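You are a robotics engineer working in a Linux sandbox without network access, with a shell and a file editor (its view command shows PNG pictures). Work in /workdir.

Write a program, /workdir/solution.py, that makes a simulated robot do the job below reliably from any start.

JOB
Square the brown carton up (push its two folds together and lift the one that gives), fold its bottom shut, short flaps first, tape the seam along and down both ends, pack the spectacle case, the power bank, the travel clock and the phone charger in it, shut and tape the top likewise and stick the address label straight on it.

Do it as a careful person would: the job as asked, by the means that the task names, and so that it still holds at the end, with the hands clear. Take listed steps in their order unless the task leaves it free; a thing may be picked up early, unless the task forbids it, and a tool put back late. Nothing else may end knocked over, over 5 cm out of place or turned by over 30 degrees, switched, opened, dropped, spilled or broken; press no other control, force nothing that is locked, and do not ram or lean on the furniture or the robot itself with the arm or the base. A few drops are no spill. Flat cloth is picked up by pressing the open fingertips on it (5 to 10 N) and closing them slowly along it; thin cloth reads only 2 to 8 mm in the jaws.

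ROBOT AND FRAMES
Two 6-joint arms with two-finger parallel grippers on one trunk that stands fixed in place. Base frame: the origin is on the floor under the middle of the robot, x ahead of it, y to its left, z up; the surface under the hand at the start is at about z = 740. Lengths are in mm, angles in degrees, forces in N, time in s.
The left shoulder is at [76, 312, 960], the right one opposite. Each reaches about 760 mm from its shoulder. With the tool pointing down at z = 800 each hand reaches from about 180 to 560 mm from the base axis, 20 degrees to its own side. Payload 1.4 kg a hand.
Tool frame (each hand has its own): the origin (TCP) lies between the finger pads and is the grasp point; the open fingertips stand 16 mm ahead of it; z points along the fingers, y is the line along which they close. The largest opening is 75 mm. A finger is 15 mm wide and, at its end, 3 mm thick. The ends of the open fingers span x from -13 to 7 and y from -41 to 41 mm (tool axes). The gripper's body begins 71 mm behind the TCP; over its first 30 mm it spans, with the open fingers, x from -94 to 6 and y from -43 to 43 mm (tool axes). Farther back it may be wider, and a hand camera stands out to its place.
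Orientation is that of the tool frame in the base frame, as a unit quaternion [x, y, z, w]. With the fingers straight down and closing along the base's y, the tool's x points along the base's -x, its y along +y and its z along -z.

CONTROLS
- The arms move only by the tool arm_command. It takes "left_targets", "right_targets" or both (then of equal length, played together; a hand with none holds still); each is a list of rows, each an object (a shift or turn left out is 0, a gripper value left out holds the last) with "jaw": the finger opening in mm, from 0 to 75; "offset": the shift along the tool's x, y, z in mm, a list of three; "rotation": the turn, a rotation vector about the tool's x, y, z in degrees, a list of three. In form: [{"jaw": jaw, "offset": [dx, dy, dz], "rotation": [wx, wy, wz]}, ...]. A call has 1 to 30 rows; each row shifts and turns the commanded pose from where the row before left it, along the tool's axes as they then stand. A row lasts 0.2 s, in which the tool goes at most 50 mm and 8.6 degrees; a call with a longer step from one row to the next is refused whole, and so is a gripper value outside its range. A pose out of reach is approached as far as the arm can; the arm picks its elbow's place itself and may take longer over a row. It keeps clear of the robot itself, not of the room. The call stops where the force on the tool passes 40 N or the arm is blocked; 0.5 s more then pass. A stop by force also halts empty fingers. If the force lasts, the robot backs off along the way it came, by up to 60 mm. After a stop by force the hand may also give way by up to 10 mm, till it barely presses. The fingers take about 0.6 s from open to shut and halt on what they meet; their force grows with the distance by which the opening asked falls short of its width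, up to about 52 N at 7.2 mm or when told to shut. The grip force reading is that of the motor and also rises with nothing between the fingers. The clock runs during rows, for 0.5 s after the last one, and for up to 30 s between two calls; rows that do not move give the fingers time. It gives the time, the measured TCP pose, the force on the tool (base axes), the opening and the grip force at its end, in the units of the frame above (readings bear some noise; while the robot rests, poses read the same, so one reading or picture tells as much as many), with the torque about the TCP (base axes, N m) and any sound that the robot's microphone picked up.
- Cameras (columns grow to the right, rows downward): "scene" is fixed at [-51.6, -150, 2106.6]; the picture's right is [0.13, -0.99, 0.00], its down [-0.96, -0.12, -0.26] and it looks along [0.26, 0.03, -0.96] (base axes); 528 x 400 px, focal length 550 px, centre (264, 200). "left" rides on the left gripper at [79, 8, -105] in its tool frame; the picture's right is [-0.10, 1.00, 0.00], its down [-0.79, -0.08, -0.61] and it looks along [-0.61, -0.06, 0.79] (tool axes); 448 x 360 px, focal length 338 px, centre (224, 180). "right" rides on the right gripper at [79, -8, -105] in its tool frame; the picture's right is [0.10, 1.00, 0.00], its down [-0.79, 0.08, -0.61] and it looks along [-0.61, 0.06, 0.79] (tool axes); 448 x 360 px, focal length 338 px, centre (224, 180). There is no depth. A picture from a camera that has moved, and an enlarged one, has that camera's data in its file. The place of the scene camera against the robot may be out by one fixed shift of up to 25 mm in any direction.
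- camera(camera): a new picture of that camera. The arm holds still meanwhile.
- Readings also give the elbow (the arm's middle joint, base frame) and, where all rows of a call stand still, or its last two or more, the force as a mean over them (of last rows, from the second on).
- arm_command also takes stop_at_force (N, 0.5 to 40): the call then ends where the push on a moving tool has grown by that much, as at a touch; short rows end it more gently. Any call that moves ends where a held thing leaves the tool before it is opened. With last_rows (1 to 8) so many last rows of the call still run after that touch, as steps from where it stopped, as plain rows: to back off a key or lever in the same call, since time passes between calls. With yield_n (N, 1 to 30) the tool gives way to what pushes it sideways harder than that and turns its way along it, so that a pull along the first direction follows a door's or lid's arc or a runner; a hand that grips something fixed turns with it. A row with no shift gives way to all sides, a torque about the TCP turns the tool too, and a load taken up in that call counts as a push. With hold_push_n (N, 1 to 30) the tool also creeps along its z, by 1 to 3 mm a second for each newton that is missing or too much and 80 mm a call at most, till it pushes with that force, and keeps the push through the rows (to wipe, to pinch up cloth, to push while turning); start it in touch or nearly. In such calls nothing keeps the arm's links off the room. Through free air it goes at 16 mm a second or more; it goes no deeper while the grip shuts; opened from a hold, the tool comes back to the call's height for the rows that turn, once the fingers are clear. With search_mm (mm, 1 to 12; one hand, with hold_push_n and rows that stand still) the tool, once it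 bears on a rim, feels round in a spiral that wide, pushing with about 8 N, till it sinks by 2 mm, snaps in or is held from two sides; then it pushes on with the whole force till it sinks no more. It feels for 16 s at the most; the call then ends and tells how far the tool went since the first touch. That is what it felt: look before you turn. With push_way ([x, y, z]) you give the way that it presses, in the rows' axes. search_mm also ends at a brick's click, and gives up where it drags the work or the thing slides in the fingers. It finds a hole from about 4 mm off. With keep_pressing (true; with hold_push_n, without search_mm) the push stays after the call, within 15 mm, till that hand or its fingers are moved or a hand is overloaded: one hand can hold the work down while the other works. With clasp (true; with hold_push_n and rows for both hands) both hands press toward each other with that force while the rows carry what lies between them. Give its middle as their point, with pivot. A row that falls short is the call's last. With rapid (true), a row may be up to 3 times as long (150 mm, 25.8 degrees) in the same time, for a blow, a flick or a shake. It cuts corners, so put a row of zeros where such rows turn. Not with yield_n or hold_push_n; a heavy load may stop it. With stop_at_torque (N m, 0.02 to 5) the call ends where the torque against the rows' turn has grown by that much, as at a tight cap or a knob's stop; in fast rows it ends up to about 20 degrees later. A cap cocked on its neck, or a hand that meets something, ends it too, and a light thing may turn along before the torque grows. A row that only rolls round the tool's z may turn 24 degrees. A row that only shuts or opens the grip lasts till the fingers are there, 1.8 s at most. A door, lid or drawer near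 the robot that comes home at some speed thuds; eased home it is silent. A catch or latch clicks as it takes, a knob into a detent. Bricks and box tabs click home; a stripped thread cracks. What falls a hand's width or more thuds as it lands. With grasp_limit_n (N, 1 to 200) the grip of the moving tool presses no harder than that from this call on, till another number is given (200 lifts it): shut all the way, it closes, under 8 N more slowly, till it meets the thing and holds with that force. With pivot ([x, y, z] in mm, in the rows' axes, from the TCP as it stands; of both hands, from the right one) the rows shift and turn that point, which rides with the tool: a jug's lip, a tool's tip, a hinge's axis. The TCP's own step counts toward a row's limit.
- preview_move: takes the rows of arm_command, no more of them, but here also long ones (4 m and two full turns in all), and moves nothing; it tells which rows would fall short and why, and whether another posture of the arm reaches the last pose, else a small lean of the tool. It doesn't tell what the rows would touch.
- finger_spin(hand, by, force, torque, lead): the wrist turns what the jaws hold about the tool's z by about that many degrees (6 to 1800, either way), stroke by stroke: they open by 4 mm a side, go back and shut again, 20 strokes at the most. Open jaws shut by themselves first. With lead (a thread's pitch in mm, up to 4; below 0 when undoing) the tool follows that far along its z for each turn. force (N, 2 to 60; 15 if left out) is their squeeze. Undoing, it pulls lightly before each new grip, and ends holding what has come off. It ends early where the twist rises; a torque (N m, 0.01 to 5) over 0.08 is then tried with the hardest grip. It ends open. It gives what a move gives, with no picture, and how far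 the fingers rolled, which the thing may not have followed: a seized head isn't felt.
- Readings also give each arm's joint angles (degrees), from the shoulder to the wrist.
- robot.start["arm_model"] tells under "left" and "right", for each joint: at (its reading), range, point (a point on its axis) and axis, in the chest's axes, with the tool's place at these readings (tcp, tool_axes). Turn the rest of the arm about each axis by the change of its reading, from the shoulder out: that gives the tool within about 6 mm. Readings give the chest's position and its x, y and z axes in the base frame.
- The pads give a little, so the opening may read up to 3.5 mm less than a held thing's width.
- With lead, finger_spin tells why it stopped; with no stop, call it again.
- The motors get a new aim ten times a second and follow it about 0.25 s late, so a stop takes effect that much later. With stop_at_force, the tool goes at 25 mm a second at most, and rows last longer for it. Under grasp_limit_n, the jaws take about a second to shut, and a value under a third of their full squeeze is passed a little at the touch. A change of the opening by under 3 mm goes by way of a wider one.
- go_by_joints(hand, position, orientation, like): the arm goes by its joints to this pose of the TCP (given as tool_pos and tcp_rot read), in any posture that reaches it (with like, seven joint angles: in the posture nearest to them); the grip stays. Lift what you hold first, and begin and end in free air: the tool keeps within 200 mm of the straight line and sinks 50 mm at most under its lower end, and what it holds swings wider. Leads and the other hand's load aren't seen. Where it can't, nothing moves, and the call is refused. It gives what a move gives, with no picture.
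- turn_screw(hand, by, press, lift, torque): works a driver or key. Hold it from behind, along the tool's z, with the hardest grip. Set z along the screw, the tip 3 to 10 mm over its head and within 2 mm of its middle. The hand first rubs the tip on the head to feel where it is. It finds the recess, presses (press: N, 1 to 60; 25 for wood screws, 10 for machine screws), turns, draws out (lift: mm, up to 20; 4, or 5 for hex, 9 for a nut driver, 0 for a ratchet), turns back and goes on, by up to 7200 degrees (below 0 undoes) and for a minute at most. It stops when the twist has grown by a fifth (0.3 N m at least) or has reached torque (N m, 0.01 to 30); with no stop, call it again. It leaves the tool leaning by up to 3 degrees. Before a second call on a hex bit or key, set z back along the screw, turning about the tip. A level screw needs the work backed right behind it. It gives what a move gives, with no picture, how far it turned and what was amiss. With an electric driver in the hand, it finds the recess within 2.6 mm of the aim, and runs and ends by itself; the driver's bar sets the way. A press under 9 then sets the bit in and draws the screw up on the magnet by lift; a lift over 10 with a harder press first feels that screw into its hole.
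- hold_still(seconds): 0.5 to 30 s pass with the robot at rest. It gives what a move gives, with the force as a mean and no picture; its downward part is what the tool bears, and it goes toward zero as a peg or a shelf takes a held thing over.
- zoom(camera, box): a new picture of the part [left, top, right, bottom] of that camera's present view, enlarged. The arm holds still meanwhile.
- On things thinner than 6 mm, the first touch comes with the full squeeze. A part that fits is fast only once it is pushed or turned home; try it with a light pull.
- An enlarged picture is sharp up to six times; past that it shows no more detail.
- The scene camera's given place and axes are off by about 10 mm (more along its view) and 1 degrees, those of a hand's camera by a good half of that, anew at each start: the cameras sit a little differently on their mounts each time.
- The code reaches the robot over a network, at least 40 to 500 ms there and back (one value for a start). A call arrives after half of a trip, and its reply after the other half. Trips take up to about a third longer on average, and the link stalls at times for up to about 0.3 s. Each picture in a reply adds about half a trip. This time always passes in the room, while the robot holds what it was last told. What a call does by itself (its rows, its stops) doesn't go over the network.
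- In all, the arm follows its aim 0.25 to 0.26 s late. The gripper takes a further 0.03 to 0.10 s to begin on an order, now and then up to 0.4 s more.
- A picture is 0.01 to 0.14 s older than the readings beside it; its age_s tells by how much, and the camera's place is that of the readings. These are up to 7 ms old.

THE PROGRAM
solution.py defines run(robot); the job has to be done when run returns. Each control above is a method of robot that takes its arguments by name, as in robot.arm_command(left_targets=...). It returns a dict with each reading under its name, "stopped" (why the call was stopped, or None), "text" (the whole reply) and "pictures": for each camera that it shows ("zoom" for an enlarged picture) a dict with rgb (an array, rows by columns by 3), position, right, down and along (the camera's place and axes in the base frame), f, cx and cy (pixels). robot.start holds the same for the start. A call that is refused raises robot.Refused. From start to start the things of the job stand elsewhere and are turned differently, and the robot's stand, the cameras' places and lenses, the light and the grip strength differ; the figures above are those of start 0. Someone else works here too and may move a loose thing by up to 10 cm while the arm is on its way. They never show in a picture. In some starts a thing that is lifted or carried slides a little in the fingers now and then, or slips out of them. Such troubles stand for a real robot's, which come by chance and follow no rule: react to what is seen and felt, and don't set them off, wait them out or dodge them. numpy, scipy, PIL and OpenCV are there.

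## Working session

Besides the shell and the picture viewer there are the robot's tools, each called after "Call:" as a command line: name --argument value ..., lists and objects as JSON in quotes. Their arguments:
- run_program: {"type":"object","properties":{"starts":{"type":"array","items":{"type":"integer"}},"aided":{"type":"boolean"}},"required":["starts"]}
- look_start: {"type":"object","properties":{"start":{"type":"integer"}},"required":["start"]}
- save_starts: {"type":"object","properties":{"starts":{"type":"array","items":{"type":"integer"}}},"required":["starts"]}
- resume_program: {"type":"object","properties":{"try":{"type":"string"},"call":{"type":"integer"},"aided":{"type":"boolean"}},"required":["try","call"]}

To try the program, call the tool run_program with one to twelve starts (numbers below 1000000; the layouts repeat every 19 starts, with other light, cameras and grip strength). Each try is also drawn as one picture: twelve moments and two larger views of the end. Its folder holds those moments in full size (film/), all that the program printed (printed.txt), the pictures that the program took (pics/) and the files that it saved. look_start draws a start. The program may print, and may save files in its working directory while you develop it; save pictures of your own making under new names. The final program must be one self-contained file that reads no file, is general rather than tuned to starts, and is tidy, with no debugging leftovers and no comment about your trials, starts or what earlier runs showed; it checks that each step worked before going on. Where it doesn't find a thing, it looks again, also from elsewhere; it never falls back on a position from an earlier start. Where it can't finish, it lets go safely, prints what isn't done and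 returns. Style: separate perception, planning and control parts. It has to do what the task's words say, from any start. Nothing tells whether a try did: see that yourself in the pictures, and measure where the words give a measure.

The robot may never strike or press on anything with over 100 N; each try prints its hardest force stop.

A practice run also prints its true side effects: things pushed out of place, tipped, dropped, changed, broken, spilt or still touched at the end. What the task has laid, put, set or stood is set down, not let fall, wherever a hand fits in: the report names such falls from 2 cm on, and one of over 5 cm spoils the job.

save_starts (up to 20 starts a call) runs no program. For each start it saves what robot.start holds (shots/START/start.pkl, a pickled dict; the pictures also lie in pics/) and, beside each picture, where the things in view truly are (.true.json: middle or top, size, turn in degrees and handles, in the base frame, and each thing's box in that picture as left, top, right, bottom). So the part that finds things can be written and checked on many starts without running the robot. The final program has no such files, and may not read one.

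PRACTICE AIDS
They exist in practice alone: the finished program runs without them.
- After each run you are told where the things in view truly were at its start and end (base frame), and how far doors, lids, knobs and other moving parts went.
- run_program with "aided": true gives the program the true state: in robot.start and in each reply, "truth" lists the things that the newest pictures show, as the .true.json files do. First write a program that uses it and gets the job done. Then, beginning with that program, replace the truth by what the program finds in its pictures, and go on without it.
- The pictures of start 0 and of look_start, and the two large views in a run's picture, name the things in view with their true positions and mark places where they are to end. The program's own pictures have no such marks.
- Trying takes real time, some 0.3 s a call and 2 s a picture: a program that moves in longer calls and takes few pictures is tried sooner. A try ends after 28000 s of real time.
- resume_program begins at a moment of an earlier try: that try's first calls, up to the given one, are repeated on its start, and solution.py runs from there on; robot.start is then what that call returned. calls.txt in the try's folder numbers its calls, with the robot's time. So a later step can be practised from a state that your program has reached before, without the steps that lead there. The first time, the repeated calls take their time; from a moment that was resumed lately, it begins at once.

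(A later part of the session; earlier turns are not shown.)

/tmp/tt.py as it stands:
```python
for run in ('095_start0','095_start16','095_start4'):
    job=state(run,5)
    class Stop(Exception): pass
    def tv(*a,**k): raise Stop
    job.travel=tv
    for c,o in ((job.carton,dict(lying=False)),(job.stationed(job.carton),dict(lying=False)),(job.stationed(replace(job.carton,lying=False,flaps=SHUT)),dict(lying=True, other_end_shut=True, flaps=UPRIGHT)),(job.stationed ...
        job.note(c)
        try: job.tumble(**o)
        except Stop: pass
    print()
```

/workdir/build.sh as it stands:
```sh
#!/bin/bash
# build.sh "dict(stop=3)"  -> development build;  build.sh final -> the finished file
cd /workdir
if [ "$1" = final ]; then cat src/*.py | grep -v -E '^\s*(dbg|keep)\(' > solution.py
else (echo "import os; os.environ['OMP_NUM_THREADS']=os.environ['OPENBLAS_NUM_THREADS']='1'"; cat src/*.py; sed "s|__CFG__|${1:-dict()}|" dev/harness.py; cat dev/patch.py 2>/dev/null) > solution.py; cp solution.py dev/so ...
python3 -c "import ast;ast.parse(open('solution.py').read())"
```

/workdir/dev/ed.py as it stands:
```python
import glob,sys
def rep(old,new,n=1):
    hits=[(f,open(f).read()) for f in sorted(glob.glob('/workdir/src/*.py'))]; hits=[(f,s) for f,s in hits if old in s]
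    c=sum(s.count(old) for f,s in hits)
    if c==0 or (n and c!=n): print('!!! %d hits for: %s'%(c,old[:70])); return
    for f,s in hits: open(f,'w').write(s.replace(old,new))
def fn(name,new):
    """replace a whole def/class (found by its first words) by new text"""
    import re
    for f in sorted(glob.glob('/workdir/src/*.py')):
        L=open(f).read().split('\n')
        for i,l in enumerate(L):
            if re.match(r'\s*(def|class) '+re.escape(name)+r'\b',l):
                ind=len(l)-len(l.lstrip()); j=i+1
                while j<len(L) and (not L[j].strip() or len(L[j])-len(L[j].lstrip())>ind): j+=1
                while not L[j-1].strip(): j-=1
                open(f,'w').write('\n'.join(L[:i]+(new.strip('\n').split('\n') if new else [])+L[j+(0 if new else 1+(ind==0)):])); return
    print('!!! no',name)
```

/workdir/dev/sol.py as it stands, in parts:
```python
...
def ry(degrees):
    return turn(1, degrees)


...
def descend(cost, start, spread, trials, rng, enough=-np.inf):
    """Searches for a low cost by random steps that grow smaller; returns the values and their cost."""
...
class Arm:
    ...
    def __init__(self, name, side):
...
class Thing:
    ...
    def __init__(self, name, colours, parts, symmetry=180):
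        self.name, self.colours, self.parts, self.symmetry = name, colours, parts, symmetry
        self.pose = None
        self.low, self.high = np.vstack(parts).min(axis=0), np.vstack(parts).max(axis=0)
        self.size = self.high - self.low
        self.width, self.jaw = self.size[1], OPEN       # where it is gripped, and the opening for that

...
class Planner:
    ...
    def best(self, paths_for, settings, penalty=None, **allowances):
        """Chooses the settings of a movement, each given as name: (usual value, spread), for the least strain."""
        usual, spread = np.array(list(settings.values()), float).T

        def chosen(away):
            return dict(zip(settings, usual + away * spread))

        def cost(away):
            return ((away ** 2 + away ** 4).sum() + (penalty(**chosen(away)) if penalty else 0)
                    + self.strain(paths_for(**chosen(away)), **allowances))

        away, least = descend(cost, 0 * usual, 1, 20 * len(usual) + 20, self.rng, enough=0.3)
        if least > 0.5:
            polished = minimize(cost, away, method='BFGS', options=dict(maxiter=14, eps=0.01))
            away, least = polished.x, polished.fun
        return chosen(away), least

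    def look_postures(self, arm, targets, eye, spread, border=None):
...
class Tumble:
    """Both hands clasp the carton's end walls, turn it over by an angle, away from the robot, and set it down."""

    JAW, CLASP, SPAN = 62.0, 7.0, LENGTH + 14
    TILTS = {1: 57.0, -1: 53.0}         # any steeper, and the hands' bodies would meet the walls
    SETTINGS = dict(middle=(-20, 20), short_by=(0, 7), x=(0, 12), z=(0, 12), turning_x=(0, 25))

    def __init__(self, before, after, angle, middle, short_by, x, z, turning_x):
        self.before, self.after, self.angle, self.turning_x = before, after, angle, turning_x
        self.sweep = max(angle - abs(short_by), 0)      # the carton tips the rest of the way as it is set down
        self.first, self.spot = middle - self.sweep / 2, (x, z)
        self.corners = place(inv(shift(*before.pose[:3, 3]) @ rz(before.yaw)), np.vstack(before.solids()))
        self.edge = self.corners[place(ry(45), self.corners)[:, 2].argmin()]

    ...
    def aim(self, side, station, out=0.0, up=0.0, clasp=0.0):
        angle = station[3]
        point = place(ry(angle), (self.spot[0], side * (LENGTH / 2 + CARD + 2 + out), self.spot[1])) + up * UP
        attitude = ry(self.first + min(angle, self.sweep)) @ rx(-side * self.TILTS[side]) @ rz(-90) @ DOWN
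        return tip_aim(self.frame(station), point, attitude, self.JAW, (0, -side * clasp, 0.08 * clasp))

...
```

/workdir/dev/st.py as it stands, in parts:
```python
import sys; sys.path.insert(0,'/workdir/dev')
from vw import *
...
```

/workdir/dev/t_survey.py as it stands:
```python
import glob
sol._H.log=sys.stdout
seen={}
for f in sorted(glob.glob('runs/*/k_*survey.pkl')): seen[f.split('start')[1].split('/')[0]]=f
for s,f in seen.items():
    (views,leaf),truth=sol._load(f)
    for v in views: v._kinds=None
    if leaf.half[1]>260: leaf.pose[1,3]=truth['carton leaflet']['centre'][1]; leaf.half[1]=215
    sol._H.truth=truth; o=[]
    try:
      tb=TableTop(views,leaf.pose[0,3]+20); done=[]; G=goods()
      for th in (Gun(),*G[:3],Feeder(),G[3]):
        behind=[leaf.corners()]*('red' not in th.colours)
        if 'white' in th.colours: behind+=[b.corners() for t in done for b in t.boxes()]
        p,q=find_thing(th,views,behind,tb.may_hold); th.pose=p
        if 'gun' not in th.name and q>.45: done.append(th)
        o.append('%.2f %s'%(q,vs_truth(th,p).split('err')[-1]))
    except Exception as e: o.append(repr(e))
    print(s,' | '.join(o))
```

```bash
cd /workdir && cat > /tmp/e.py <<'EOF'
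import sys; sys.path.insert(0,'/workdir/dev')
from ed import *
rep("SETTINGS = dict(middle=(-20, 20), short_by=(0, 7),","SETTINGS = dict(middle=(-20, 20), skew=(0, 12), short_by=(0, 9),")
rep("def __init__(self, before, after, angle, middle, short_by, x, z, turning_x):","def __init__(self, before, after, angle, middle, skew, short_by, x, z, turning_x):")
rep("self.first, self.spot = middle - self.sweep / 2, (x, z)","self.first = {side: middle + side * skew - self.sweep / 2 for side in self.TILTS}\n        self.spot = x, z")
rep("attitude = ry(self.first + min(angle, self.sweep))","attitude = ry(self.first[side] + min(angle, self.sweep))")
EOF
python3 /tmp/e.py; ./build.sh "dict()"; dev/py < /tmp/tt.py
```

```text
# 0 tumble {middle=-9.3 skew=11.9 short_by=10.1 x=8.6 z=-2.3 turning_x=12.8 yaw=-6.7} 8.6 l7J4=87 G3l0s-8=16 pen0.0
# 0 tumble {middle=-14.3 skew=9.0 short_by=6.6 x=2.8 z=1.7 turning_x=14.0 yaw=-8.4} 2.9  pen0.1
# 0 tumble {middle=-20.2 skew=3.4 short_by=-1.7 x=0.7 z=0.2 turning_x=1.2 yaw=-5.3} 0.3  pen0.0
# 0 tumble {middle=-17.6 skew=8.9 short_by=-7.5 x=-9.8 z=-4.2 turning_x=-4.4 yaw=-4.8} 4.9  pen0.0

# 0 tumble {middle=-17.3 skew=8.1 short_by=3.1 x=2.0 z=1.4 turning_x=9.4 yaw=-7.4} 1.5  pen0.0
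# 0 tumble {middle=-14.7 skew=9.2 short_by=-5.3 x=3.5 z=1.0 turning_x=9.7 yaw=-7.4} 2.2  pen0.0
# 0 tumble {middle=-24.1 skew=5.9 short_by=4.1 x=-2.1 z=-2.8 turning_x=0.3 yaw=-0.1} 0.8  pen0.0
# 0 tumble {middle=-25.8 skew=13.1 short_by=11.0 x=-7.5 z=-0.3 turning_x=26.2 yaw=4.4} 13.9  pen0.4

# 0 tumble {middle=-25.6 skew=2.3 short_by=-3.7 x=3.5 z=0.9 turning_x=6.4 yaw=-7.6} 0.9  pen0.0
# 0 tumble {middle=-20.5 skew=4.2 short_by=-13.0 x=10.7 z=14.4 turning_x=-5.6 yaw=-4.8} 16.5 l1*J4=-82 r7J4=80 pen0.0
# 0 tumble {middle=-21.2 skew=3.9 short_by=1.7 x=0.7 z=0.9 turning_x=-0.0 yaw=-5.9} 0.4  pen0.0
# 0 tumble {middle=-15.5 skew=6.6 short_by=-5.6 x=-14.5 z=1.9 turning_x=-0.1 yaw=-5.8} 6.7  pen0.0
```

```bash
cd /workdir && cat > /tmp/e.py <<'EOF'
import sys; sys.path.insert(0,'/workdir/dev')
from ed import *
rep("""        away, least = descend(cost, 0 * usual, 1, 20 * len(usual) + 20, self.rng, enough=0.3)
        if least > 0.5:
            polished = minimize(cost, away, method='BFGS', options=dict(maxiter=14, eps=0.01))
            away, least = polished.x, polished.fun
        return chosen(away), least
""","""        def search():
            away, least = descend(cost, 0 * usual, 1, 20 * len(usual) + 20, self.rng, enough=0.3)
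            return away if least < 0.5 else minimize(cost, away, method='BFGS', options=dict(maxiter=14, eps=0.01)).x

        away = search()
        if cost(away) > 8:
            away = min(away, search(), search(), key=cost)
        return chosen(away), cost(away)
""")
EOF
python3 /tmp/e.py; ./build.sh "dict()"; time dev/py < /tmp/tt.py; time dev/py < dev/t_survey.py | tail -30; nproc
```

```text
# 0 tumble {middle=-11.5 skew=13.2 short_by=8.6 x=9.3 z=3.8 turning_x=12.3 yaw=-6.1} 8.2 l0J3=171 G3l0s-8=15 pen0.0
# 0 tumble {middle=-14.7 skew=9.8 short_by=-5.1 x=4.0 z=2.5 turning_x=12.3 yaw=-7.9} 2.7  pen0.1
# 0 tumble {middle=-20.3 skew=3.5 short_by=1.5 x=0.6 z=0.8 turning_x=0.1 yaw=-5.3} 0.3  pen0.0
# 0 tumble {middle=-18.7 skew=10.7 short_by=5.2 x=-8.9 z=-2.0 turning_x=0.4 yaw=0.6} 3.2  pen0.2

# 0 tumble {middle=-17.3 skew=8.1 short_by=3.1 x=2.0 z=1.4 turning_x=9.4 yaw=-7.4} 1.5  pen0.0
# 0 tumble {middle=-14.7 skew=9.2 short_by=-5.3 x=3.5 z=1.0 turning_x=9.7 yaw=-7.4} 2.2  pen0.0
# 0 tumble {middle=-24.1 skew=5.9 short_by=4.1 x=-2.1 z=-2.8 turning_x=0.3 yaw=-0.1} 0.8  pen0.0
# 0 tumble {middle=-20.1 skew=12.0 short_by=-6.0 x=-10.1 z=-7.9 turning_x=0.7 yaw=3.8} 7.3  pen0.4

# 0 tumble {middle=-25.6 skew=2.3 short_by=-3.7 x=3.5 z=0.9 turning_x=6.4 yaw=-7.6} 0.9  pen0.0
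# 0 tumble {middle=-17.6 skew=11.3 short_by=-5.4 x=3.6 z=1.2 turning_x=-0.1 yaw=-6.3} 2.8  pen0.1
# 0 tumble {middle=-21.3 skew=3.8 short_by=-2.2 x=0.5 z=0.8 turning_x=-0.2 yaw=-5.7} 0.4  pen0.0
# 0 tumble {middle=-15.7 skew=6.8 short_by=5.2 x=-14.4 z=3.0 turning_x=0.1 yaw=-5.7} 6.7  pen0.0

9 0.85  4.4,1.7/-0.9 | 0.92  0.5,-0.6/0.8 | 0.89  0.2,1.5/0.5 | 0.89  0.4,1.6/0.3 | 0.72  0.6,2.3/0.4 | 0.88  1.0,-4.1/0.8
0 0.80  -1.0,1.5/-1.7 | 0.92  0.3,-1.2/-0.3 | 0.92  -1.4,-3.1/1.2 | 0.71  -1.1,-0.5/1.4 | 0.83  -0.8,-1.9/0.3 | 0.95  -9.5,2.1/1.7
12 0.81  -1.0,5.8/-1.6 | 0.88  -0.9,0.8/-1.1 | 0.87  -1.3,2.3/0.4 | 0.83  -1.5,1.6/-0.4 | 0.85  -3.9,2.4/0.4 | 0.85  0.3,-4.8/7.1
5 0.82  -3.6,3.1/-1.9 | 0.86  4.0,0.9/-1.8 | 0.84  -0.1,-0.0/1.5 | 0.85  1.9,1.4/-1.1 | 0.72  2.5,-0.9/-0.6 | 0.82  -0.5,-8.5/-0.5
16 0.84  -0.6,-1.4/2.1 | 0.92  -1.5,-2.7/-0.6 | 0.87  -0.5,-3.7/1.0 | 0.79  -1.4,-1.8/-1.0 | 0.84  -1.3,-1.8/0.3 | 0.92  -9.6,-7.2/0.4
4 0.77  0.5,2.5/-1.7 | 0.88  -1.5,-2.7/-0.1 | 0.91  -1.4,-6.3/0.8 | 0.81  0.8,-2.9/0.8 | 0.71  -1.9,-0.7/0.5 | 0.85  -13.1,-1.0/0.6
2
real	1m53.368s
user	1m53.226s
sys	0m0.058s

real	0m6.361s
user	0m6.091s
sys	0m0.230s
```

Call:
run_program --starts '[0,1]' --aided true

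```text
start 0: the program ran to its end; ended at 1601 s after 717 calls; force stops 0; side effects: none; picture: runs/097_start0/film.png
truly, at the start (base frame, mm): spectacle case middle [346.0, 208.0, 757.0], turned -148.0 degrees; brown carton inside top [226.0, -117.0, 818.0], turned -85.0 degrees; power bank middle [306.0, 68.0, 751.0], turned -61.0 degrees; travel clock middle [428.0, 79.0, 753.0], turned 6.0 degrees; phone charger middle [523.0, 230.0, 754.0], turned -112.0 degrees; address label middle [530.0, 94.0, 815.0], turned -96.0 degrees; brown carton left wall middle [267.0, -78.0, 748.0], turned to 2.0 degrees (shut 90.0, open 0.0); brown carton back wall middle [283.0, -262.0, 751.0], turned to 178.0 degrees (shut 90.0, open 0.0); brown carton front top flap middle [359.0, -105.0, 742.0], turned to 0.0 degrees (shut 90.0, open 0.0); brown carton left top flap middle [352.0, -70.0, 748.0], turned to 0.0 degrees (shut 90.0, open 0.0); brown carton back top flap middle [372.0, -254.0, 751.0], turned to 0.0 degrees (shut 90.0, open 0.0); brown carton left bottom flap middle [183.0, -85.0, 748.0], turned to 0.0 degrees (shut 90.0, open 0.0); brown carton front bottom flap middle [182.0, -120.0, 742.0], turned to 0.0 degrees (shut 90.0, open 0.0); brown carton back bottom flap middle [195.0, -270.0, 751.0], turned to 0.0 degrees (shut 90.0, open 0.0); carton leaflet middle [569.0, -210.0, 883.0], turned -90.0 degrees; label feeder middle [556.0, 91.0, 777.0], turned -96.0 degrees
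truly, at the end (base frame, mm): brown carton middle [481.0, -118.0, 792.0], turned -89.0 degrees; address label middle [379.0, -106.0, 845.0], turned -180.0 degrees; brown carton right top flap middle [405.0, -193.0, 839.0], turned to 90.0 degrees (shut 90.0, open 0.0); brown carton right wall middle [406.0, -231.0, 792.0], turned to 89.8 degrees (shut 90.0, open 0.0); brown carton back top flap middle [365.0, -120.0, 843.0], turned to 90.3 degrees (shut 90.0, open 0.0); red tape gun middle [410.0, -534.0, 769.0], turned 13.0 degrees; brown carton back wall middle [327.0, -120.0, 792.0], turned to 90.2 degrees (shut 90.0, open 0.0); brown carton front top flap middle [443.0, -118.0, 843.0], turned to 90.2 degrees (shut 90.0, open 0.0); carton leaflet middle [569.0, -210.0, 883.0], turned -90.0 degrees; brown carton left top flap middle [403.0, -46.0, 839.0], turned to 90.0 degrees (shut 90.0, open 0.0)
truly, parts that move: brown carton left wall turns from 90 (shut) to 0 (open) degrees: 2 at the start, 2 to 135 on the way, 89.8 at the end; brown carton back wall turns from 90 (shut) to 0 (open) degrees: 178 at the start, 45 to 178 on the way, 90.2 at the end; brown carton front top flap turns from 90 (shut) to 0 (open) degrees: 0 at the start, -4.1 to 90.3 on the way, 90.2 at the end; brown carton left top flap turns from 90 (shut) to 0 (open) degrees: 0 at the start, 0 to 138.6 on the way, 90 at the end; brown carton back top flap turns from 90 (shut) to 0 (open) degrees: 0 at the start, -0.2 to 90.3 on the way, 90.3 at the end; brown carton left bottom flap turns from 90 (shut) to 0 (open) degrees: 0 at the start, 0 to 157.4 on the way, 89.7 at the end; brown carton front bottom flap turns from 90 (shut) to 0 (open) degrees: 0 at the start, 0 to 90.7 on the way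, 90 at the end; brown carton back bottom flap turns from 90 (shut) to 0 (open) degrees: 0 at the start, 0 to 90.6 on the way, 90 at the end
1@50 2@75 3@129 4@150 5@186 6@199 7@228 8@246 9@312 10@322 11@333 12@374 13@420 14@465 15@510 16@538 17@558 18@610 19@624 20@642 <701 the tape gun does not stay in its place> 21@710 22@715 23@717 real 1239 cpu 165

start 1: the program ran to its end; ended at 1348 s after 642 calls; force stops 0; side effects: lost carton back top is still touched; lost gun is still touched; picture: runs/097_start1/film.png
truly, at the start (base frame, mm): spectacle case middle [398.0, 141.0, 757.0], turned -165.0 degrees; brown carton inside top [395.0, -245.0, 818.0], turned -90.0 degrees; power bank middle [323.0, 7.0, 751.0], turned 71.0 degrees; travel clock middle [463.0, -38.0, 753.0], turned -99.0 degrees; phone charger middle [500.0, 135.0, 754.0], turned 37.0 degrees; address label middle [610.0, 20.0, 815.0], turned -90.0 degrees; brown carton left bottom flap middle [355.0, -210.0, 748.0], turned to 0.0 degrees (shut 90.0, open 0.0); brown carton front bottom flap middle [351.0, -245.0, 742.0], turned to 0.0 degrees (shut 90.0, open 0.0); brown carton left wall middle [440.0, -210.0, 748.0], turned to 2.0 degrees (shut 90.0, open 0.0); brown carton back bottom flap middle [351.0, -395.0, 751.0], turned to 0.0 degrees (shut 90.0, open 0.0); brown carton left top flap middle [525.0, -210.0, 748.0], turned to 0.0 degrees (shut 90.0, open 0.0); brown carton back wall middle [440.0, -395.0, 751.0], turned to 178.0 degrees (shut 90.0, open 0.0); brown carton front top flap middle [529.0, -245.0, 742.0], turned to 0.0 degrees (shut 90.0, open 0.0); brown carton back top flap middle [529.0, -395.0, 751.0], turned to 0.0 degrees (shut 90.0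, open 0.0); carton leaflet middle [668.0, -310.0, 883.0], turned -90.0 degrees; label feeder middle [636.0, 20.0, 777.0], turned -90.0 degrees
truly, at the end (base frame, mm): brown carton middle [496.0, -121.0, 792.0], turned -90.0 degrees; spectacle case middle [468.0, -120.0, 764.0], turned -179.0 degrees; address label middle [610.0, 20.0, 815.0], turned -90.0 degrees; brown carton left top flap middle [419.0, -48.0, 839.0], turned to 90.0 degrees (shut 90.0, open 0.0); brown carton left wall middle [418.0, -10.0, 792.0], turned to 89.8 degrees (shut 90.0, open 0.0); red tape gun middle [419.0, -366.0, 933.0], turned 90.0 degrees; brown carton back top flap middle [381.0, -122.0, 843.0], turned to 90.3 degrees (shut 90.0, open 0.0); brown carton front top flap middle [484.0, -121.0, 879.0], turned to 18.5 degrees (shut 90.0, open 0.0); brown carton back wall middle [343.0, -122.0, 792.0], turned to 90.2 degrees (shut 90.0, open 0.0); brown carton right top flap middle [420.0, -195.0, 839.0], turned to 90.0 degrees (shut 90.0, open 0.0); brown carton right bottom flap middle [420.0, -195.0, 745.0], turned to 89.7 degrees (shut 90.0, open 0.0); brown carton right wall middle [420.0, -233.0, 792.0], turned to 89.8 degrees (shut 90.0, open 0.0); label feeder middle [636.0, 20.0, 777.0], turned -90.0 degrees; carton leaflet middle [668.0, -310.0, 883.0], turned -90.0 degrees
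truly, parts that move: brown carton left bottom flap turns from 90 (shut) to 0 (open) degrees: 0 at the start, 0 to 155.2 on the way, 89.7 at the end; brown carton front bottom flap turns from 90 (shut) to 0 (open) degrees: 0 at the start, 0 to 90.6 on the way, 90 at the end; brown carton left wall turns from 90 (shut) to 0 (open) degrees: 2 at the start, 2 to 135 on the way, 89.8 at the end; brown carton back bottom flap turns from 90 (shut) to 0 (open) degrees: 0 at the start, 0 to 90.5 on the way, 90 at the end; brown carton left top flap turns from 90 (shut) to 0 (open) degrees: 0 at the start, 0 to 138.6 on the way, 90 at the end; brown carton back wall turns from 90 (shut) to 0 (open) degrees: 178 at the start, 45 to 178 on the way, 90.2 at the end; brown carton front top flap turns from 90 (shut) to 0 (open) degrees: 0 at the start, -1.4 to 54 on the way, 18.5 at the end; brown carton back top flap turns from 90 (shut) to 0 (open) degrees: 0 at the start, -0.1 to 90.3 on the way, 90.3 at the end
1@52 2@77 3@108 4@127 5@164 6@177 7@205 8@224 9@290 10@300 11@311 12@351 13@391 14@417 15@452 16@478 17@497 <535 the tape did not run on> <582 the tape did not run on> <642 the tape did not run on> FAIL 17 taping the top 642 Setback('the tape did not run on')
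real 1095 cpu 162
```

```bash
cd /workdir; dev/g 097 1 | awk '$2>=478 && $2<=545' | cut -c1-200; echo; dev/g 097 0 | awk '$2>=538 && $2<=558 || $2>=610' | cut -c1-200
```

```text
# 478 fold {y=7.5 left_tilt=42.0 left_lean=-18.1 first_tilt=54.5 last_tilt=42.0 first_lean=13.5 last_lean=12.0} 2.7 pen0.0
# 481 (-18, 0) {1=-10.5 -1=-9.1} [0.3 0.2 -1.9] [-2.1 -1.5 -3.5] bbf:90 carton 496,-121,792 y-87 t90 fbf:90 ltf:84 lw:90 rtf:84
# 482 (0, 0) {1=7.3 -1=5.9} [-0.7 0.6 -0.3] [2. -1.3 -1.5] bbf:90 carton 496,-121,792 y-87 t90 fbf:90 ltf:84 lw:90 rtf:84
# 483 (12, 4) {1=18.0 -1=19.1} [-2.4 1.9 -2.6] [1.1 -1.4 -1.6] bbf:90 btf:11 carton 496,-121,792 y-87 t90 fbf:90 ftf:11 ltf:84 lw:90 rtf:84
# 484 (26, 7) {1=28.4 -1=29.4} [-5.9 1.5 -1.4] [4.6 -0.7 -0.5] bbf:90 btf:22 carton 496,-121,792 y-87 t90 fbf:90 ftf:21 ltf:84 lw:90 rtf:84
# 485 (36, 8) {1=35.3 -1=35.2} [-8.6 0.9 0.4] [8.1 -0.6 1.5] bbf:90 btf:29 carton 496,-120,792 y-87 t90 fbf:90 ftf:27 ltf:84 lw:90 rtf:84
# 486 (36, 11) {1=53.7 -1=59.9} [10.7 7. -4.6] [-23.3 -3.9 -3.1] bbf:90 btf:49 carton 496,-120,792 y-87 t90 fbf:90 ftf:54 ltf:87 lw:90 rtf:87
# 487 (50, 7.3) {1=64.7 -1=81.2} [19.3 11.2 3.4] [-36.1 -8. -13.8] bbf:90 btf:50 carton 515,-120,792 y-91 t90 fbf:90 ftf:24 ltf:87 lw:90 rtf:87
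# 488 (68, 6.6) {1=73.7 -1=84.4} [16.4 10. 7.4] [-17.5 -10.3 -6.8] bbf:90 btf:62 carton 515,-120,792 y-91 t90 fbf:90 ftf:19 ltf:88 lw:90 rtf:88
# 489 (84, 7) {1=88.1 -1=87.2} [16.5 8.4 3.3] [-4.8 -12.6 2.3] bbf:90 btf:82 carton 515,-120,792 y-91 t90 fbf:90 ftf:15 ltf:89 lw:90 rtf:89
# 490 lead l 101/18 [1 4 3 10 -2 1]
# 490 (91, 10) {1=90 -1=88.3} [14.8 6.8 2. ] [0. -14. 6.9] bbf:90 btf:90 carton 515,-120,792 y-91 t90 fbf:90 ftf:12 ltf:90 lw:90 rtf:90
# 492 left 15.2 bbf:90 btf:53 carton 515,-120,792 y-91 t90 fbf:90 ftf:18 ltf:87 lw:90 rtf:87
# 496 carton 0.85 438,-120/-1.1 c90.8 f[53 88 88 88] err [-0.1 -0.4 1.9] | bbf:90 btf:53 carton 515,-120,792 y-91 t90 fbf:90? ftf:18 ltf:87 lw:90 rtf:87
# 497 tumble {middle=-10.2 skew=-4.4 short_by=0.1 x=-0.0 z=5.5 turning_x=-0.2 yaw=-0.1} 0.7 pen0.0
# 500 span 233.4 [-3.4 3.7 -7.8] [-4.8 1.1 -6.2] bbf:90 btf:52 carton 513,-120,814 y-91 t90 fbf:90 ftf:18? ltf:87 lw:90 rtf:87
# 501 turned 234.0 [-0.1 1.9 -2. ] [1.1 -1.3 -2.5] bbf:90 btf:52 carton 497,-120,804 y-88 t95 fbf:90 ftf:18? ltf:87 lw:90 rtf:87
# 502 down 233.9 [0.9 1.3 8.6] [2.1 -1.7 7.8] bbf:90 btf:52 carton 498,-121,792 y-88 t90 fbf:90 ftf:18? ltf:87 lw:90 rtf:87
# 508 carton 0.79 422,-124/1.3 c90.5 f[53 88 88 88] err [0.3 -1.2 1.9] | bbf:90 btf:52 carton 498,-120,792 y-88 t90 fbf:90? ftf:18 ltf:87 lw:90 rtf:87
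# 508 hold {tilt=42.0} 0.0 
# 510 hold [-0.4 -0. -0.2] bbf:90 btf:52 carton 498,-120,792 y-88 t90 fbf:90 ftf:18 ltf:87 lw:90 rtf:87
# 511 hold [-8.4 7.5 -12.5] bbf:90 btf:80 carton 499,-121,792 y-89 t90 fbf:90 ftf:18 ltf:89 lw:90 rtf:89
# 512 hold [-10.6 7.3 -5.1] bbf:90 btf:90 carton 501,-122,792 y-90 t90 fbf:90 ftf:18 ltf:90 lw:90 rtf:90
# 513 hold [-14.8 6.4 1.6] bbf:90 btf:90 carton 501,-122,792 y-90 t90 fbf:90 ftf:18 ltf:90 lw:90 rtf:90
# 516 carton 0.83 426,-122/-0.1 c90.5 f[90 90 90 90] err [1.3 0.6 1.9] | bbf:90 btf:90 carton 501,-122,792 y-90 t90 fbf:90 ftf:18 ltf:90 lw:90 rtf:90
# 516 taping {tilt=4.0 last_lean=82.0 x=-55.0 y=10.0 yaw=-68.0 pitch=-30.0 roll=25.0} 0.0 
# 520 spot tape gun 0.8 419,-694/10 err -2.3,0.7/-2.2
# 526 grasp [-0.4 0.3 0.7]
# 527 spot tape gun 0.9 419,-694/10 err -2.2,0.7/-1.9
# 535 roll [-3.4 -122.8 -3.9] [-3.4 2.6 -1.9] bbf:90 btf:90 carton 501,-122,792 y-90 t90 fbf:90 ftf:18 ltf:90 lw:90 rtf:90
# 535 SETBACK the tape did not run on | <lambda>:2445 tape:2253 lay_strip:2266 roll:2241

# 538 fold {y=10.6 left_tilt=42.1 left_lean=-19.7 first_tilt=35.4 last_tilt=42.2 first_lean=10.2 last_lean=9.9} 24.8 r3*J4=81 r2s30:leaflet=2 pen0.0
# 541 (-18, 0) {1=-9.9 -1=-10.4} [0.4 3. -0.4] [-0.6 3.2 -2.2] bbf:90 carton 480,-117,792 y-88 t90 fbf:90 ltf:84 lw:90 rtf:84
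# 542 (0, 0) {1=6.3 -1=4.7} [-1.7 1.8 1.2] [3. 1.5 -1.2] bbf:90 carton 480,-117,792 y-88 t90 fbf:90 ltf:84 lw:90 rtf:84
# 543 (12, 4) {1=18.9 -1=16.4} [-1.1 3.8 0.1] [3.6 1.1 -1.7] bbf:90 btf:12 carton 480,-117,792 y-88 t90 fbf:90 ftf:11 ltf:84 lw:90 rtf:84
# 544 (26, 7) {1=32.7 -1=29.1} [-1.8 4.1 -1.5] [5.3 1.5 -1.6] bbf:90 btf:26 carton 480,-117,792 y-88 t90 fbf:90 ftf:22 ltf:84 lw:90 rtf:84
# 545 (36, 8) {1=36.0 -1=33.9} [-7.7 4.5 0.8] [9.4 1. 1.7] bbf:90 btf:28 carton 480,-117,792 y-88 t90 fbf:90 ftf:28 ltf:84 lw:90 rtf:84
# 546 (36, 11) {1=55.5 -1=61.6} [13. 7.6 -4.3] [-19.9 -3.3 -9.7] bbf:90 btf:50 carton 480,-118,792 y-89 t90 fbf:90 ftf:55 ltf:87 lw:90 rtf:87
# 547 (50, 7.3) {1=63.3 -1=72.4} [7.4 6.1 -2.9] [-16.1 -3.8 -9.6] bbf:90 btf:58 carton 480,-118,792 y-89 t90 fbf:90 ftf:66 ltf:88 lw:90 rtf:88
# 548 (68, 6.6) {1=78.0 -1=83.9} [3.9 5.5 -3.3] [-10.5 -4.8 -8.1] bbf:90 btf:73 carton 480,-118,792 y-89 t90 fbf:90 ftf:77 ltf:89 lw:90 rtf:89
# 549 (84, 7) {1=90 -1=90} [1.3 4.4 -5.5] [-7.4 -4.2 -7.1] bbf:90 btf:90 carton 480,-118,792 y-89 t90 fbf:90 ftf:90 ltf:90 lw:90 rtf:90
# 550 (91, 10) {1=90 -1=90} [0.9 3.4 0.6] [-8.3 -3.2 -2. ] bbf:90 btf:90 carton 480,-118,792 y-89 t90 fbf:90 ftf:90 ltf:90 lw:90 rtf:90
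# 552 left 9.2 bbf:90 btf:53 carton 480,-118,792 y-89 t90 fbf:90? ftf:53 ltf:87 lw:90 rtf:87
# 557 carton 0.88 404,-122/1.1 c90.8 f[55 51 88 88] err [0.9 -1.7 1.9] | bbf:90? btf:53 carton 480,-118,792 y-89 t90 fbf:90? ftf:53 ltf:87 lw:90 rtf:87
# 558 hold {tilt=42.0} 0.0 
# 614 spot address label 0.8 529,93/-6 err -1.2,-1.0/-0.2
# 614 label -1 {pitch=27.0 skew=0.0 roll=0.0 y=0.0} 0.0 
# 614 label 1 {pitch=24.9 skew=13.8 roll=-0.0 y=-8.2} 7.2 l12J6=-113
# 620 taken label 424,106,876 y-96 t38
# 623 held 0.00
# 623 spot address label 0.0 none
# 628 laid [1.7 1.9 -0.3] label 378,-109,855 y-180 t3 carton 481,-118,792 y-89 t90
# 628 press {tilt=25.0 lean=-10.0} 0.0 
# 633 left [1. 0.8 0.4] label 379,-106,848 y-180 t2 carton 481,-118,792 y-89 t90
# 635 press {tilt=25.0 lean=-10.0} 0.0 
# 638 press {tilt=25.0 lean=-10.0} 0.0 
# 641 pressed label 379,-106,845 y-180 t0 carton 481,-118,792 y-89 t90
# 645 spot tape gun 1.0 436,-536/31 err -1.3,1.1/-2.7
# 645 gun shift {tilt=0.0} 0.0 pen0.0
# 648 spot tape gun 1.1 435,-538/31 err -2.2,-1.2/-2.6
# 651 grasp [-0.3 -0.6 -1.6]
# 652 spot tape gun 1.0 435,-538/31 err -1.6,-0.9/-2.7
# 663 spot tape gun 1.0 435,-545/11 err -0.4,0.4/-2.5
# 663 gun shift {tilt=0.0} 0.0 pen0.0
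# 666 spot tape gun 1.1 433,-546/11 err -1.7,-1.0/-2.3
# 671 grasp [0.2 -0.5 -1.3]
# 672 spot tape gun 1.0 434,-546/10 err -1.2,-1.2/-2.7
# 683 spot tape gun 1.0 433,-549/11 err -0.9,0.5/-2.4
# 683 gun shift {tilt=0.0} 0.0 pen0.0
# 686 spot tape gun 1.1 432,-550/11 err -1.5,-1.1/-2.3
# 692 grasp [-0.8 0.1 0.1]
# 693 spot tape gun 1.0 433,-550/11 err -1.1,-1.0/-2.4
# 701 SETBACK the tape gun does not stay in its place | return_gun:2183
# 706 carton 0.93 403,-121/1.4 c90.1 f[90 90 90 90] err [-0.9 -1.2 1.9] | bbf:90? btf:90 carton 481,-118,792 y-89 t90 fbf:90? ftf:90 ltf:90 lw:90 rtf:90
# 709 spot tape gun 1.0 409,-533/11 err -1.5,1.2/-2.0
# 714 carton 0.94 405,-122/1.2 c90.1 f[90 90 90 90] err [0.4 -1.8 1.9] | bbf:90? btf:90 carton 481,-118,792 y-89 t90 fbf:90? ftf:90 ltf:90 lw:90 rtf:90
# 714 label 1.16 (array([-23.4, 12.2, -106.1]), (0.3032619266536393))
```

View /workdir/runs/097_start0/film.png

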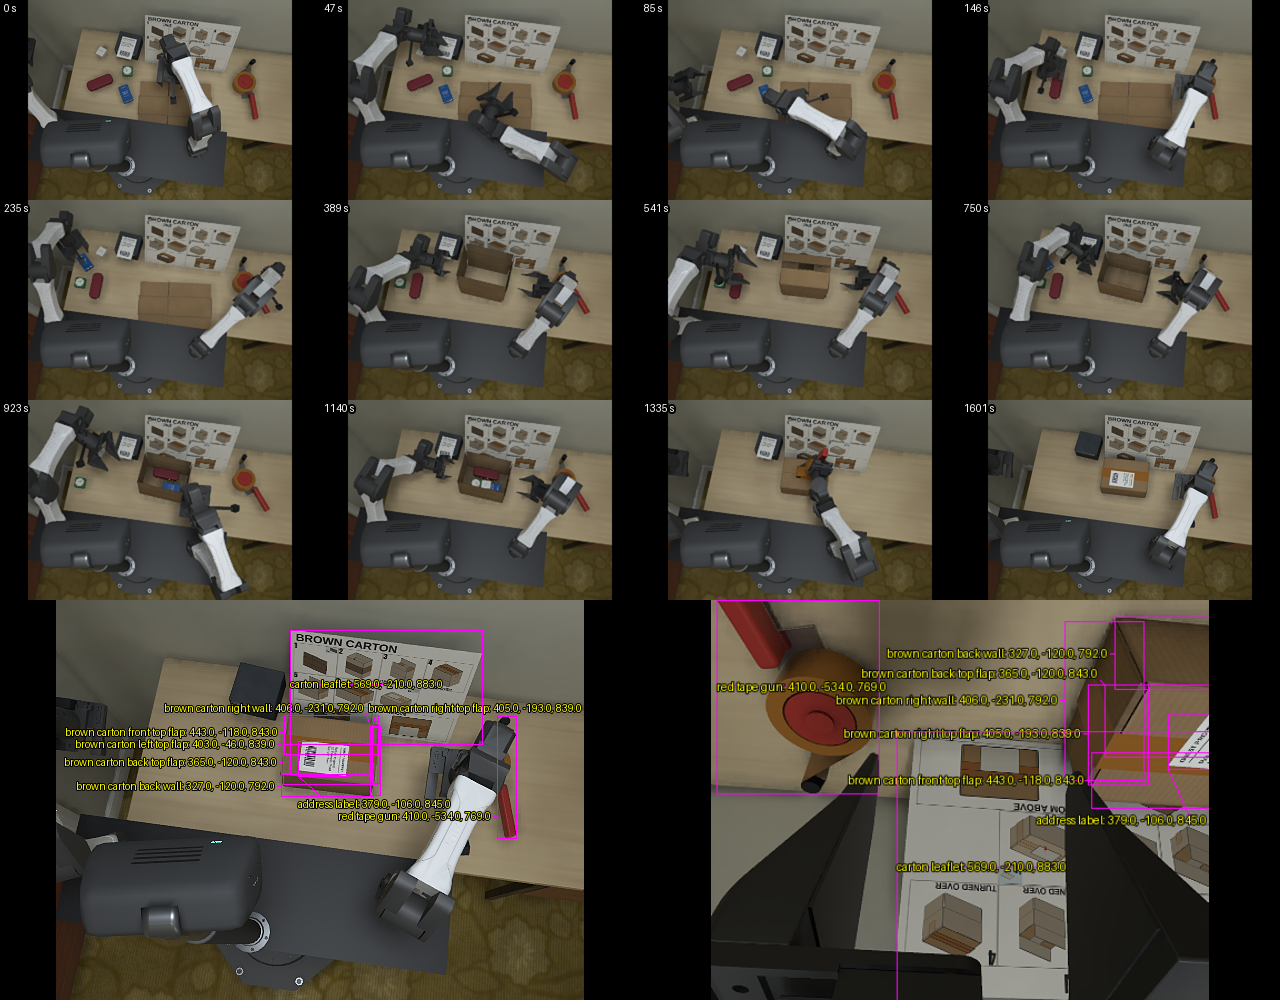

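```bash
cd /workdir && grep -vE '^#' runs/097_start0/log.txt | awk '$1>=650 && $1<=702' | sed -E 's/ (bbf|btf|bw|carton|fbf|ftf|lbf|ltf|lw|rbf|rtf|rw)[: ][^ ]+//g; s/ y-89 t90//' | cut -c1-150; sed -n 1,148p src/60_control.py; grep -n "class Labelling" -A52 src/55_movements.py
```

```text
650 arm r[390,-586,806] w56 
651 arm r[390,-588,768] w56 
653 arm r[389,-588,767] w22 
654 arm r[392,-588,843] w22 
655 arm r[355,-564,840] w22 
656 arm r[372,-575,803] w22 
657 arm r[370,-576,783] w22 
658 arm r[371,-575,784] w22 
659 arm r[371,-575,784] w56 
660 arm r[370,-573,850] w56 
661 arm r[337,-532,961] w75 
662 arm r[337,-532,961] w75 
664 arm r[377,-569,839] w75 
665 arm r[377,-569,838] w75 
667 arm r[376,-573,809] w56 
668 arm r[370,-576,806] w56 
669 arm r[374,-571,806] w56 
670 arm r[374,-574,808] w56 
671 arm r[374,-576,768] w56 
673 arm r[373,-576,767] w22 
674 arm r[375,-575,842] w30 
675 arm r[347,-567,838] w22 
676 arm r[369,-577,801] w22 
677 arm r[370,-578,782] w22 
678 arm r[371,-578,784] w22 
679 arm r[371,-578,783] w56 
680 arm r[368,-576,853] w56 
681 arm r[336,-538,954] w75 
682 arm r[336,-538,954] w75 
684 arm r[375,-572,839] w75 
685 arm r[375,-572,839] w75 
687 arm r[377,-578,808] w56 
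688 arm r[369,-576,802] w56 
689 arm r[371,-580,810] w56 
690 arm r[374,-576,811] w56 
691 arm r[376,-578,772] w56 
692 arm r[372,-579,770] w56 
694 arm r[372,-580,770] w22 
695 arm r[370,-577,839] w22 
696 arm r[347,-563,836] w22 
697 arm r[348,-565,786] w22 
698 arm r[349,-566,769] w22 
699 arm r[348,-566,770] w22 
700 arm r[348,-566,770] w56 
701 arm r[348,-564,840] w56 
702 arm l[272,396,1024] w10 r[350,-563,842] w56 
# ======================================================================================================
# CONTROL
# ======================================================================================================

ROW_TIME, ROW_SHIFT, ROW_TURN, ROWS_PER_CALL = 0.2, 48.0, 8.3, 30
FAST, BRISK, SLOW, CREEP = 220.0, 100.0, 40.0, 20.0     # mm a second
MAX_LEAD = 88.0     # the robot takes an arm for blocked if its command lies much farther from the tool


class Hand(Arm):
    """An arm under control. Its joints are soft, so a force is exerted by commanding beyond the true pose."""

    def __init__(self, name, side):
        super().__init__(name, side)
        self.aim = None
        self.goal = np.zeros(6)         # the joint angles of the aim
        self.lag = np.zeros(6)          # the part of the command that overcomes friction
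        self.trim = np.zeros(6)         # the part that takes out a remaining error
        self.jaw = OPEN
        self.in_step = False            # whether the robot's commanded pose is known exactly

    def start_afresh(self):
        self.effort = np.zeros(6)
        self.aim, self.goal, self.jaw = Aim(self.pose), self.joints, None
        self.lag, self.trim, self.in_step = np.zeros(6), np.zeros(6), False

    def command_for(self, aim):
        """Takes up the next aim and returns the joint angles to ask for."""
        goal = self.solve(aim.pose)
        self.lag = np.clip(self.lag + 2 * (goal - self.goal), -FRICTION, FRICTION)
        self.trim = self.trim * np.exp(-np.abs(goal - self.goal).max() / 15)
        self.aim, self.goal = aim, goal
        self.effort = self.effort_for(goal, aim.force, aim.at)
        self.effort *= MAX_LEAD / max(apart(aim.pose, self.tool(goal + self.effort / STIFFNESS))[0], MAX_LEAD)
        self.effort[0] += 0.3 * self.lag[0]     # the first joint bears no weight, so its drag takes up its play
        return np.clip(self.commands_for(goal, self.effort) + self.lag + self.trim, JOINT_RANGE[0] + 1, JOINT_RANGE[1] - 1)

    def correct(self, joints=slice(None)):
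        """Changes the trim so that the next command takes out what the joints fall short of their goal."""
        error = np.zeros(6)
        error[joints] = (self.goal - self.joints)[joints]
        wrong = np.abs(error) > 0.12
        lag = np.where(wrong, np.sign(error) * FRICTION, self.lag)
        self.trim = np.clip(self.trim + wrong * error - 0.25 * (lag - self.lag), -3, 3)
        self.lag = lag

    def error(self):
        """From where the working point is meant to be to where it is."""
        return place(self.pose, self.aim.at) - place(self.aim.pose, self.aim.at)

    def felt(self):
        """The force that the working point exerts, from how far the joints lag their command."""
        bearing = self.effort_for(self.joints, (0, 0, 0), self.aim.at) / STIFFNESS
        lagging = (self.command - self.read - self.lag - bearing) / FRICTION
        model = self.levers(self.joints, self.aim.at) / (STIFFNESS * FRICTION)[:, None]
        return np.linalg.lstsq(model, lagging, rcond=None)[0]

    def here(self):
        """An aim at the pose that the tool has got to, with no force."""
        return Aim(self.pose, at=self.aim.at)


class Driver:
    """Turns aims into the robot's rows and keeps the hands up to date with its replies."""

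    def __init__(self, robot):
        self.robot = robot
        self.hands = self.left, self.right = Hand('left', 1), Hand('right', -1)
        self.sounds = []
        self._take(robot.start)
        for hand in self.hands:
            hand.start_afresh()
            hand.command, hand.mount = hand.read, hand.mount_in(robot.start['pictures'][hand.name])

    def _take(self, reply):
        for hand in self.hands:
            hand.read = np.delete(np.array(reply[f'{hand.name}_joint angles'], float), 2)
            hand.width = reply[f'{hand.name}_width']
        for line in reply['text'].splitlines():
            if line.startswith('heard:'):
                self.sounds += line[len('heard:'):].replace(',', ' ').split()

    def views(self, hands, swung=True):
        """After a swing, the cameras stand where the readings say only a second into the next call."""
        if swung:
            self.play({hand: [hand.aim] for hand in hands}, rest=3)
        return [View(self.robot.camera(camera=hand.name)['pictures'][hand.name], hand, self.hands[hand is self.left])
                for hand in hands]

    def wait(self, seconds):
        self._take(self.robot.hold_still(seconds=seconds))

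    def get_in_step(self, hand):
        """Makes the robot's commanded pose known again, with the hand in free air."""
        pose = link_frames(hand.side, hand.command)[-1]
        try:
            reply = self.robot.go_by_joints(hand=hand.name, position=pose[:3, 3].tolist(),
                                            orientation=Rotation.from_matrix(pose[:3, :3]).as_quat().tolist(),
                                            like=np.insert(hand.command, 2, 0).tolist())
        except self.robot.Refused:
            return
        self._take(reply)
        hand.in_step = not reply['stopped']

    def _rows(self, tracks):
        """For each row of the call, each hand's command and the row that leads to it."""
        commands = {hand: hand.command for hand in tracks}
        for aims in zip(*tracks.values()):
            ends = {hand: hand.command_for(aim) for hand, aim in zip(tracks, aims)}
            for count in range(1, 100):
                ways = {hand: np.linspace(commands[hand], ends[hand], count + 1) for hand in tracks}
                poses = {hand: link_frames(hand.side, ways[hand])[-1] for hand in tracks}
                steps = {hand: inv(poses[hand][:-1]) @ poses[hand][1:] for hand in tracks}
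                if all(norm(step[:3, 3]) < ROW_SHIFT and norm(spin_of(step)) < ROW_TURN
                       for own in steps.values() for step in own):
                    break
            for number in range(count):
                rows = {}
                for hand, aim in zip(tracks, aims):
                    step = steps[hand][number]
                    row = {'offset': step[:3, 3].tolist(), 'rotation': spin_of(step).tolist()}
                    if aim.jaw is not None and aim.jaw != hand.jaw:
                        row['jaw'] = hand.jaw = float(aim.jaw)
                    rows[hand] = ways[hand][number + 1], row
                yield rows
            commands = ends

    def play(self, tracks, rest=0):
        """Runs lists of aims, one aim a row, for one hand or both. A row that falls short ends the robot's call."""
        rows = list(self._rows({hand: aims + aims[-1:] * rest for hand, aims in tracks.items()}))
        missed = 0.0
        while rows:
            batch = rows[:ROWS_PER_CALL]
            reply = self.robot.arm_command(**{f'{hand.name}_targets': [row[hand][1] for row in batch]
                                              for hand in tracks})
            self._take(reply)
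            short = re.search(r'\(row (\d+):.*?short by ([\d.]+) mm and ([\d.]+) deg', reply['text'])
            done = int(short[1]) if short else len(batch)
            missed += float(short[2]) + float(short[3]) + 1 if short else 0
            dbg(*leads(tracks, batch, reply))
            for hand in tracks:
                hand.command = hand.read if reply['stopped'] else batch[done - 1][hand][0]
                hand.in_step &= not short
            if reply['stopped'] or missed > 20:
                for hand in self.hands:
                    hand.start_afresh()
                raise Setback(reply['stopped'] or 'an arm fell short of its way')
            rows = rows[done:]
296:class Labelling:
297-    """The left hand takes the label by its free edge and lays it, drooping end first, beside the seam."""
298-
299-    SETTINGS = dict(pitch=(27, 3), skew=(0, 12), roll=(0, 6), y=(0, 15))
300-
301-    def __init__(self, feeder, flip, pitch, skew, roll, y):
302-        self.edge = feeder.pose @ shift(-Feeder.LABEL[0] / 2, 0, Feeder.LABEL[2])
303-        self.attitude, self.roll, self.y = ry(pitch) @ rz(skew) @ ry(90) @ rz(90 * flip), roll, y
304-
305-    def target(self, carton):
306-        return carton.top @ shift(-28, self.y) @ rz(-90)
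307-
308-    def to_feeder(self):
309-        return [Aim(self.edge @ shift(x, 0, z) @ self.attitude @ rz(self.roll), 40) for x, z in ((-55, 22), (-1, 7))]
310-
311-    def from_feeder(self):
312-        return [Aim(self.edge @ shift(x, 0, z) @ self.attitude @ rz(self.roll)) for x, z in ((-22, 13), (-75, 25), (-95, 95))]
313-
314-    def in_fingers(self, tool):
315-        """The corners of the part of the held label that droops ahead of the fingers."""
316-        return place(tool @ inv(self.attitude), [(reach, y, -0.7 * reach) for reach in (25, 85) for y in (-30, 30)])
317-
318-    def load(self):
319-        drooping = [(reach, y, -0.7 * reach) for reach in (25, 55, 85) for y in (-22, 22)]
320-        return Load(np.column_stack([place(inv(self.attitude), drooping), np.full(len(drooping), 16)]))
321-
322-    def laying(self, carton):
323-        return [Aim(self.target(carton) @ shift(x, 0, z) @ self.attitude)
324-                for x, z in ((-39, 110), (-39, 78), (-55, 51), (-65, 34), (-67, 21))]
325-
326-    def leaving(self, carton):
327-        return [Aim(self.target(carton) @ shift(x, 0, z) @ self.attitude) for x, z in ((-85, 20), (-105, 24), (-115, 55))]
328-
329-
330-def pressing_on(label_pose, x, tilt, lean):
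331-    """The right fingertips' way down onto a point along the label."""
332-    attitude = rz(90) @ rx(tilt) @ ry(lean) @ DOWN
333-    return [tip_aim(label_pose, (x, 0, up), attitude, 0, -force * UP) for up, force in ((30, 0), (2, 0), (0, 9))]
334-
335-
```

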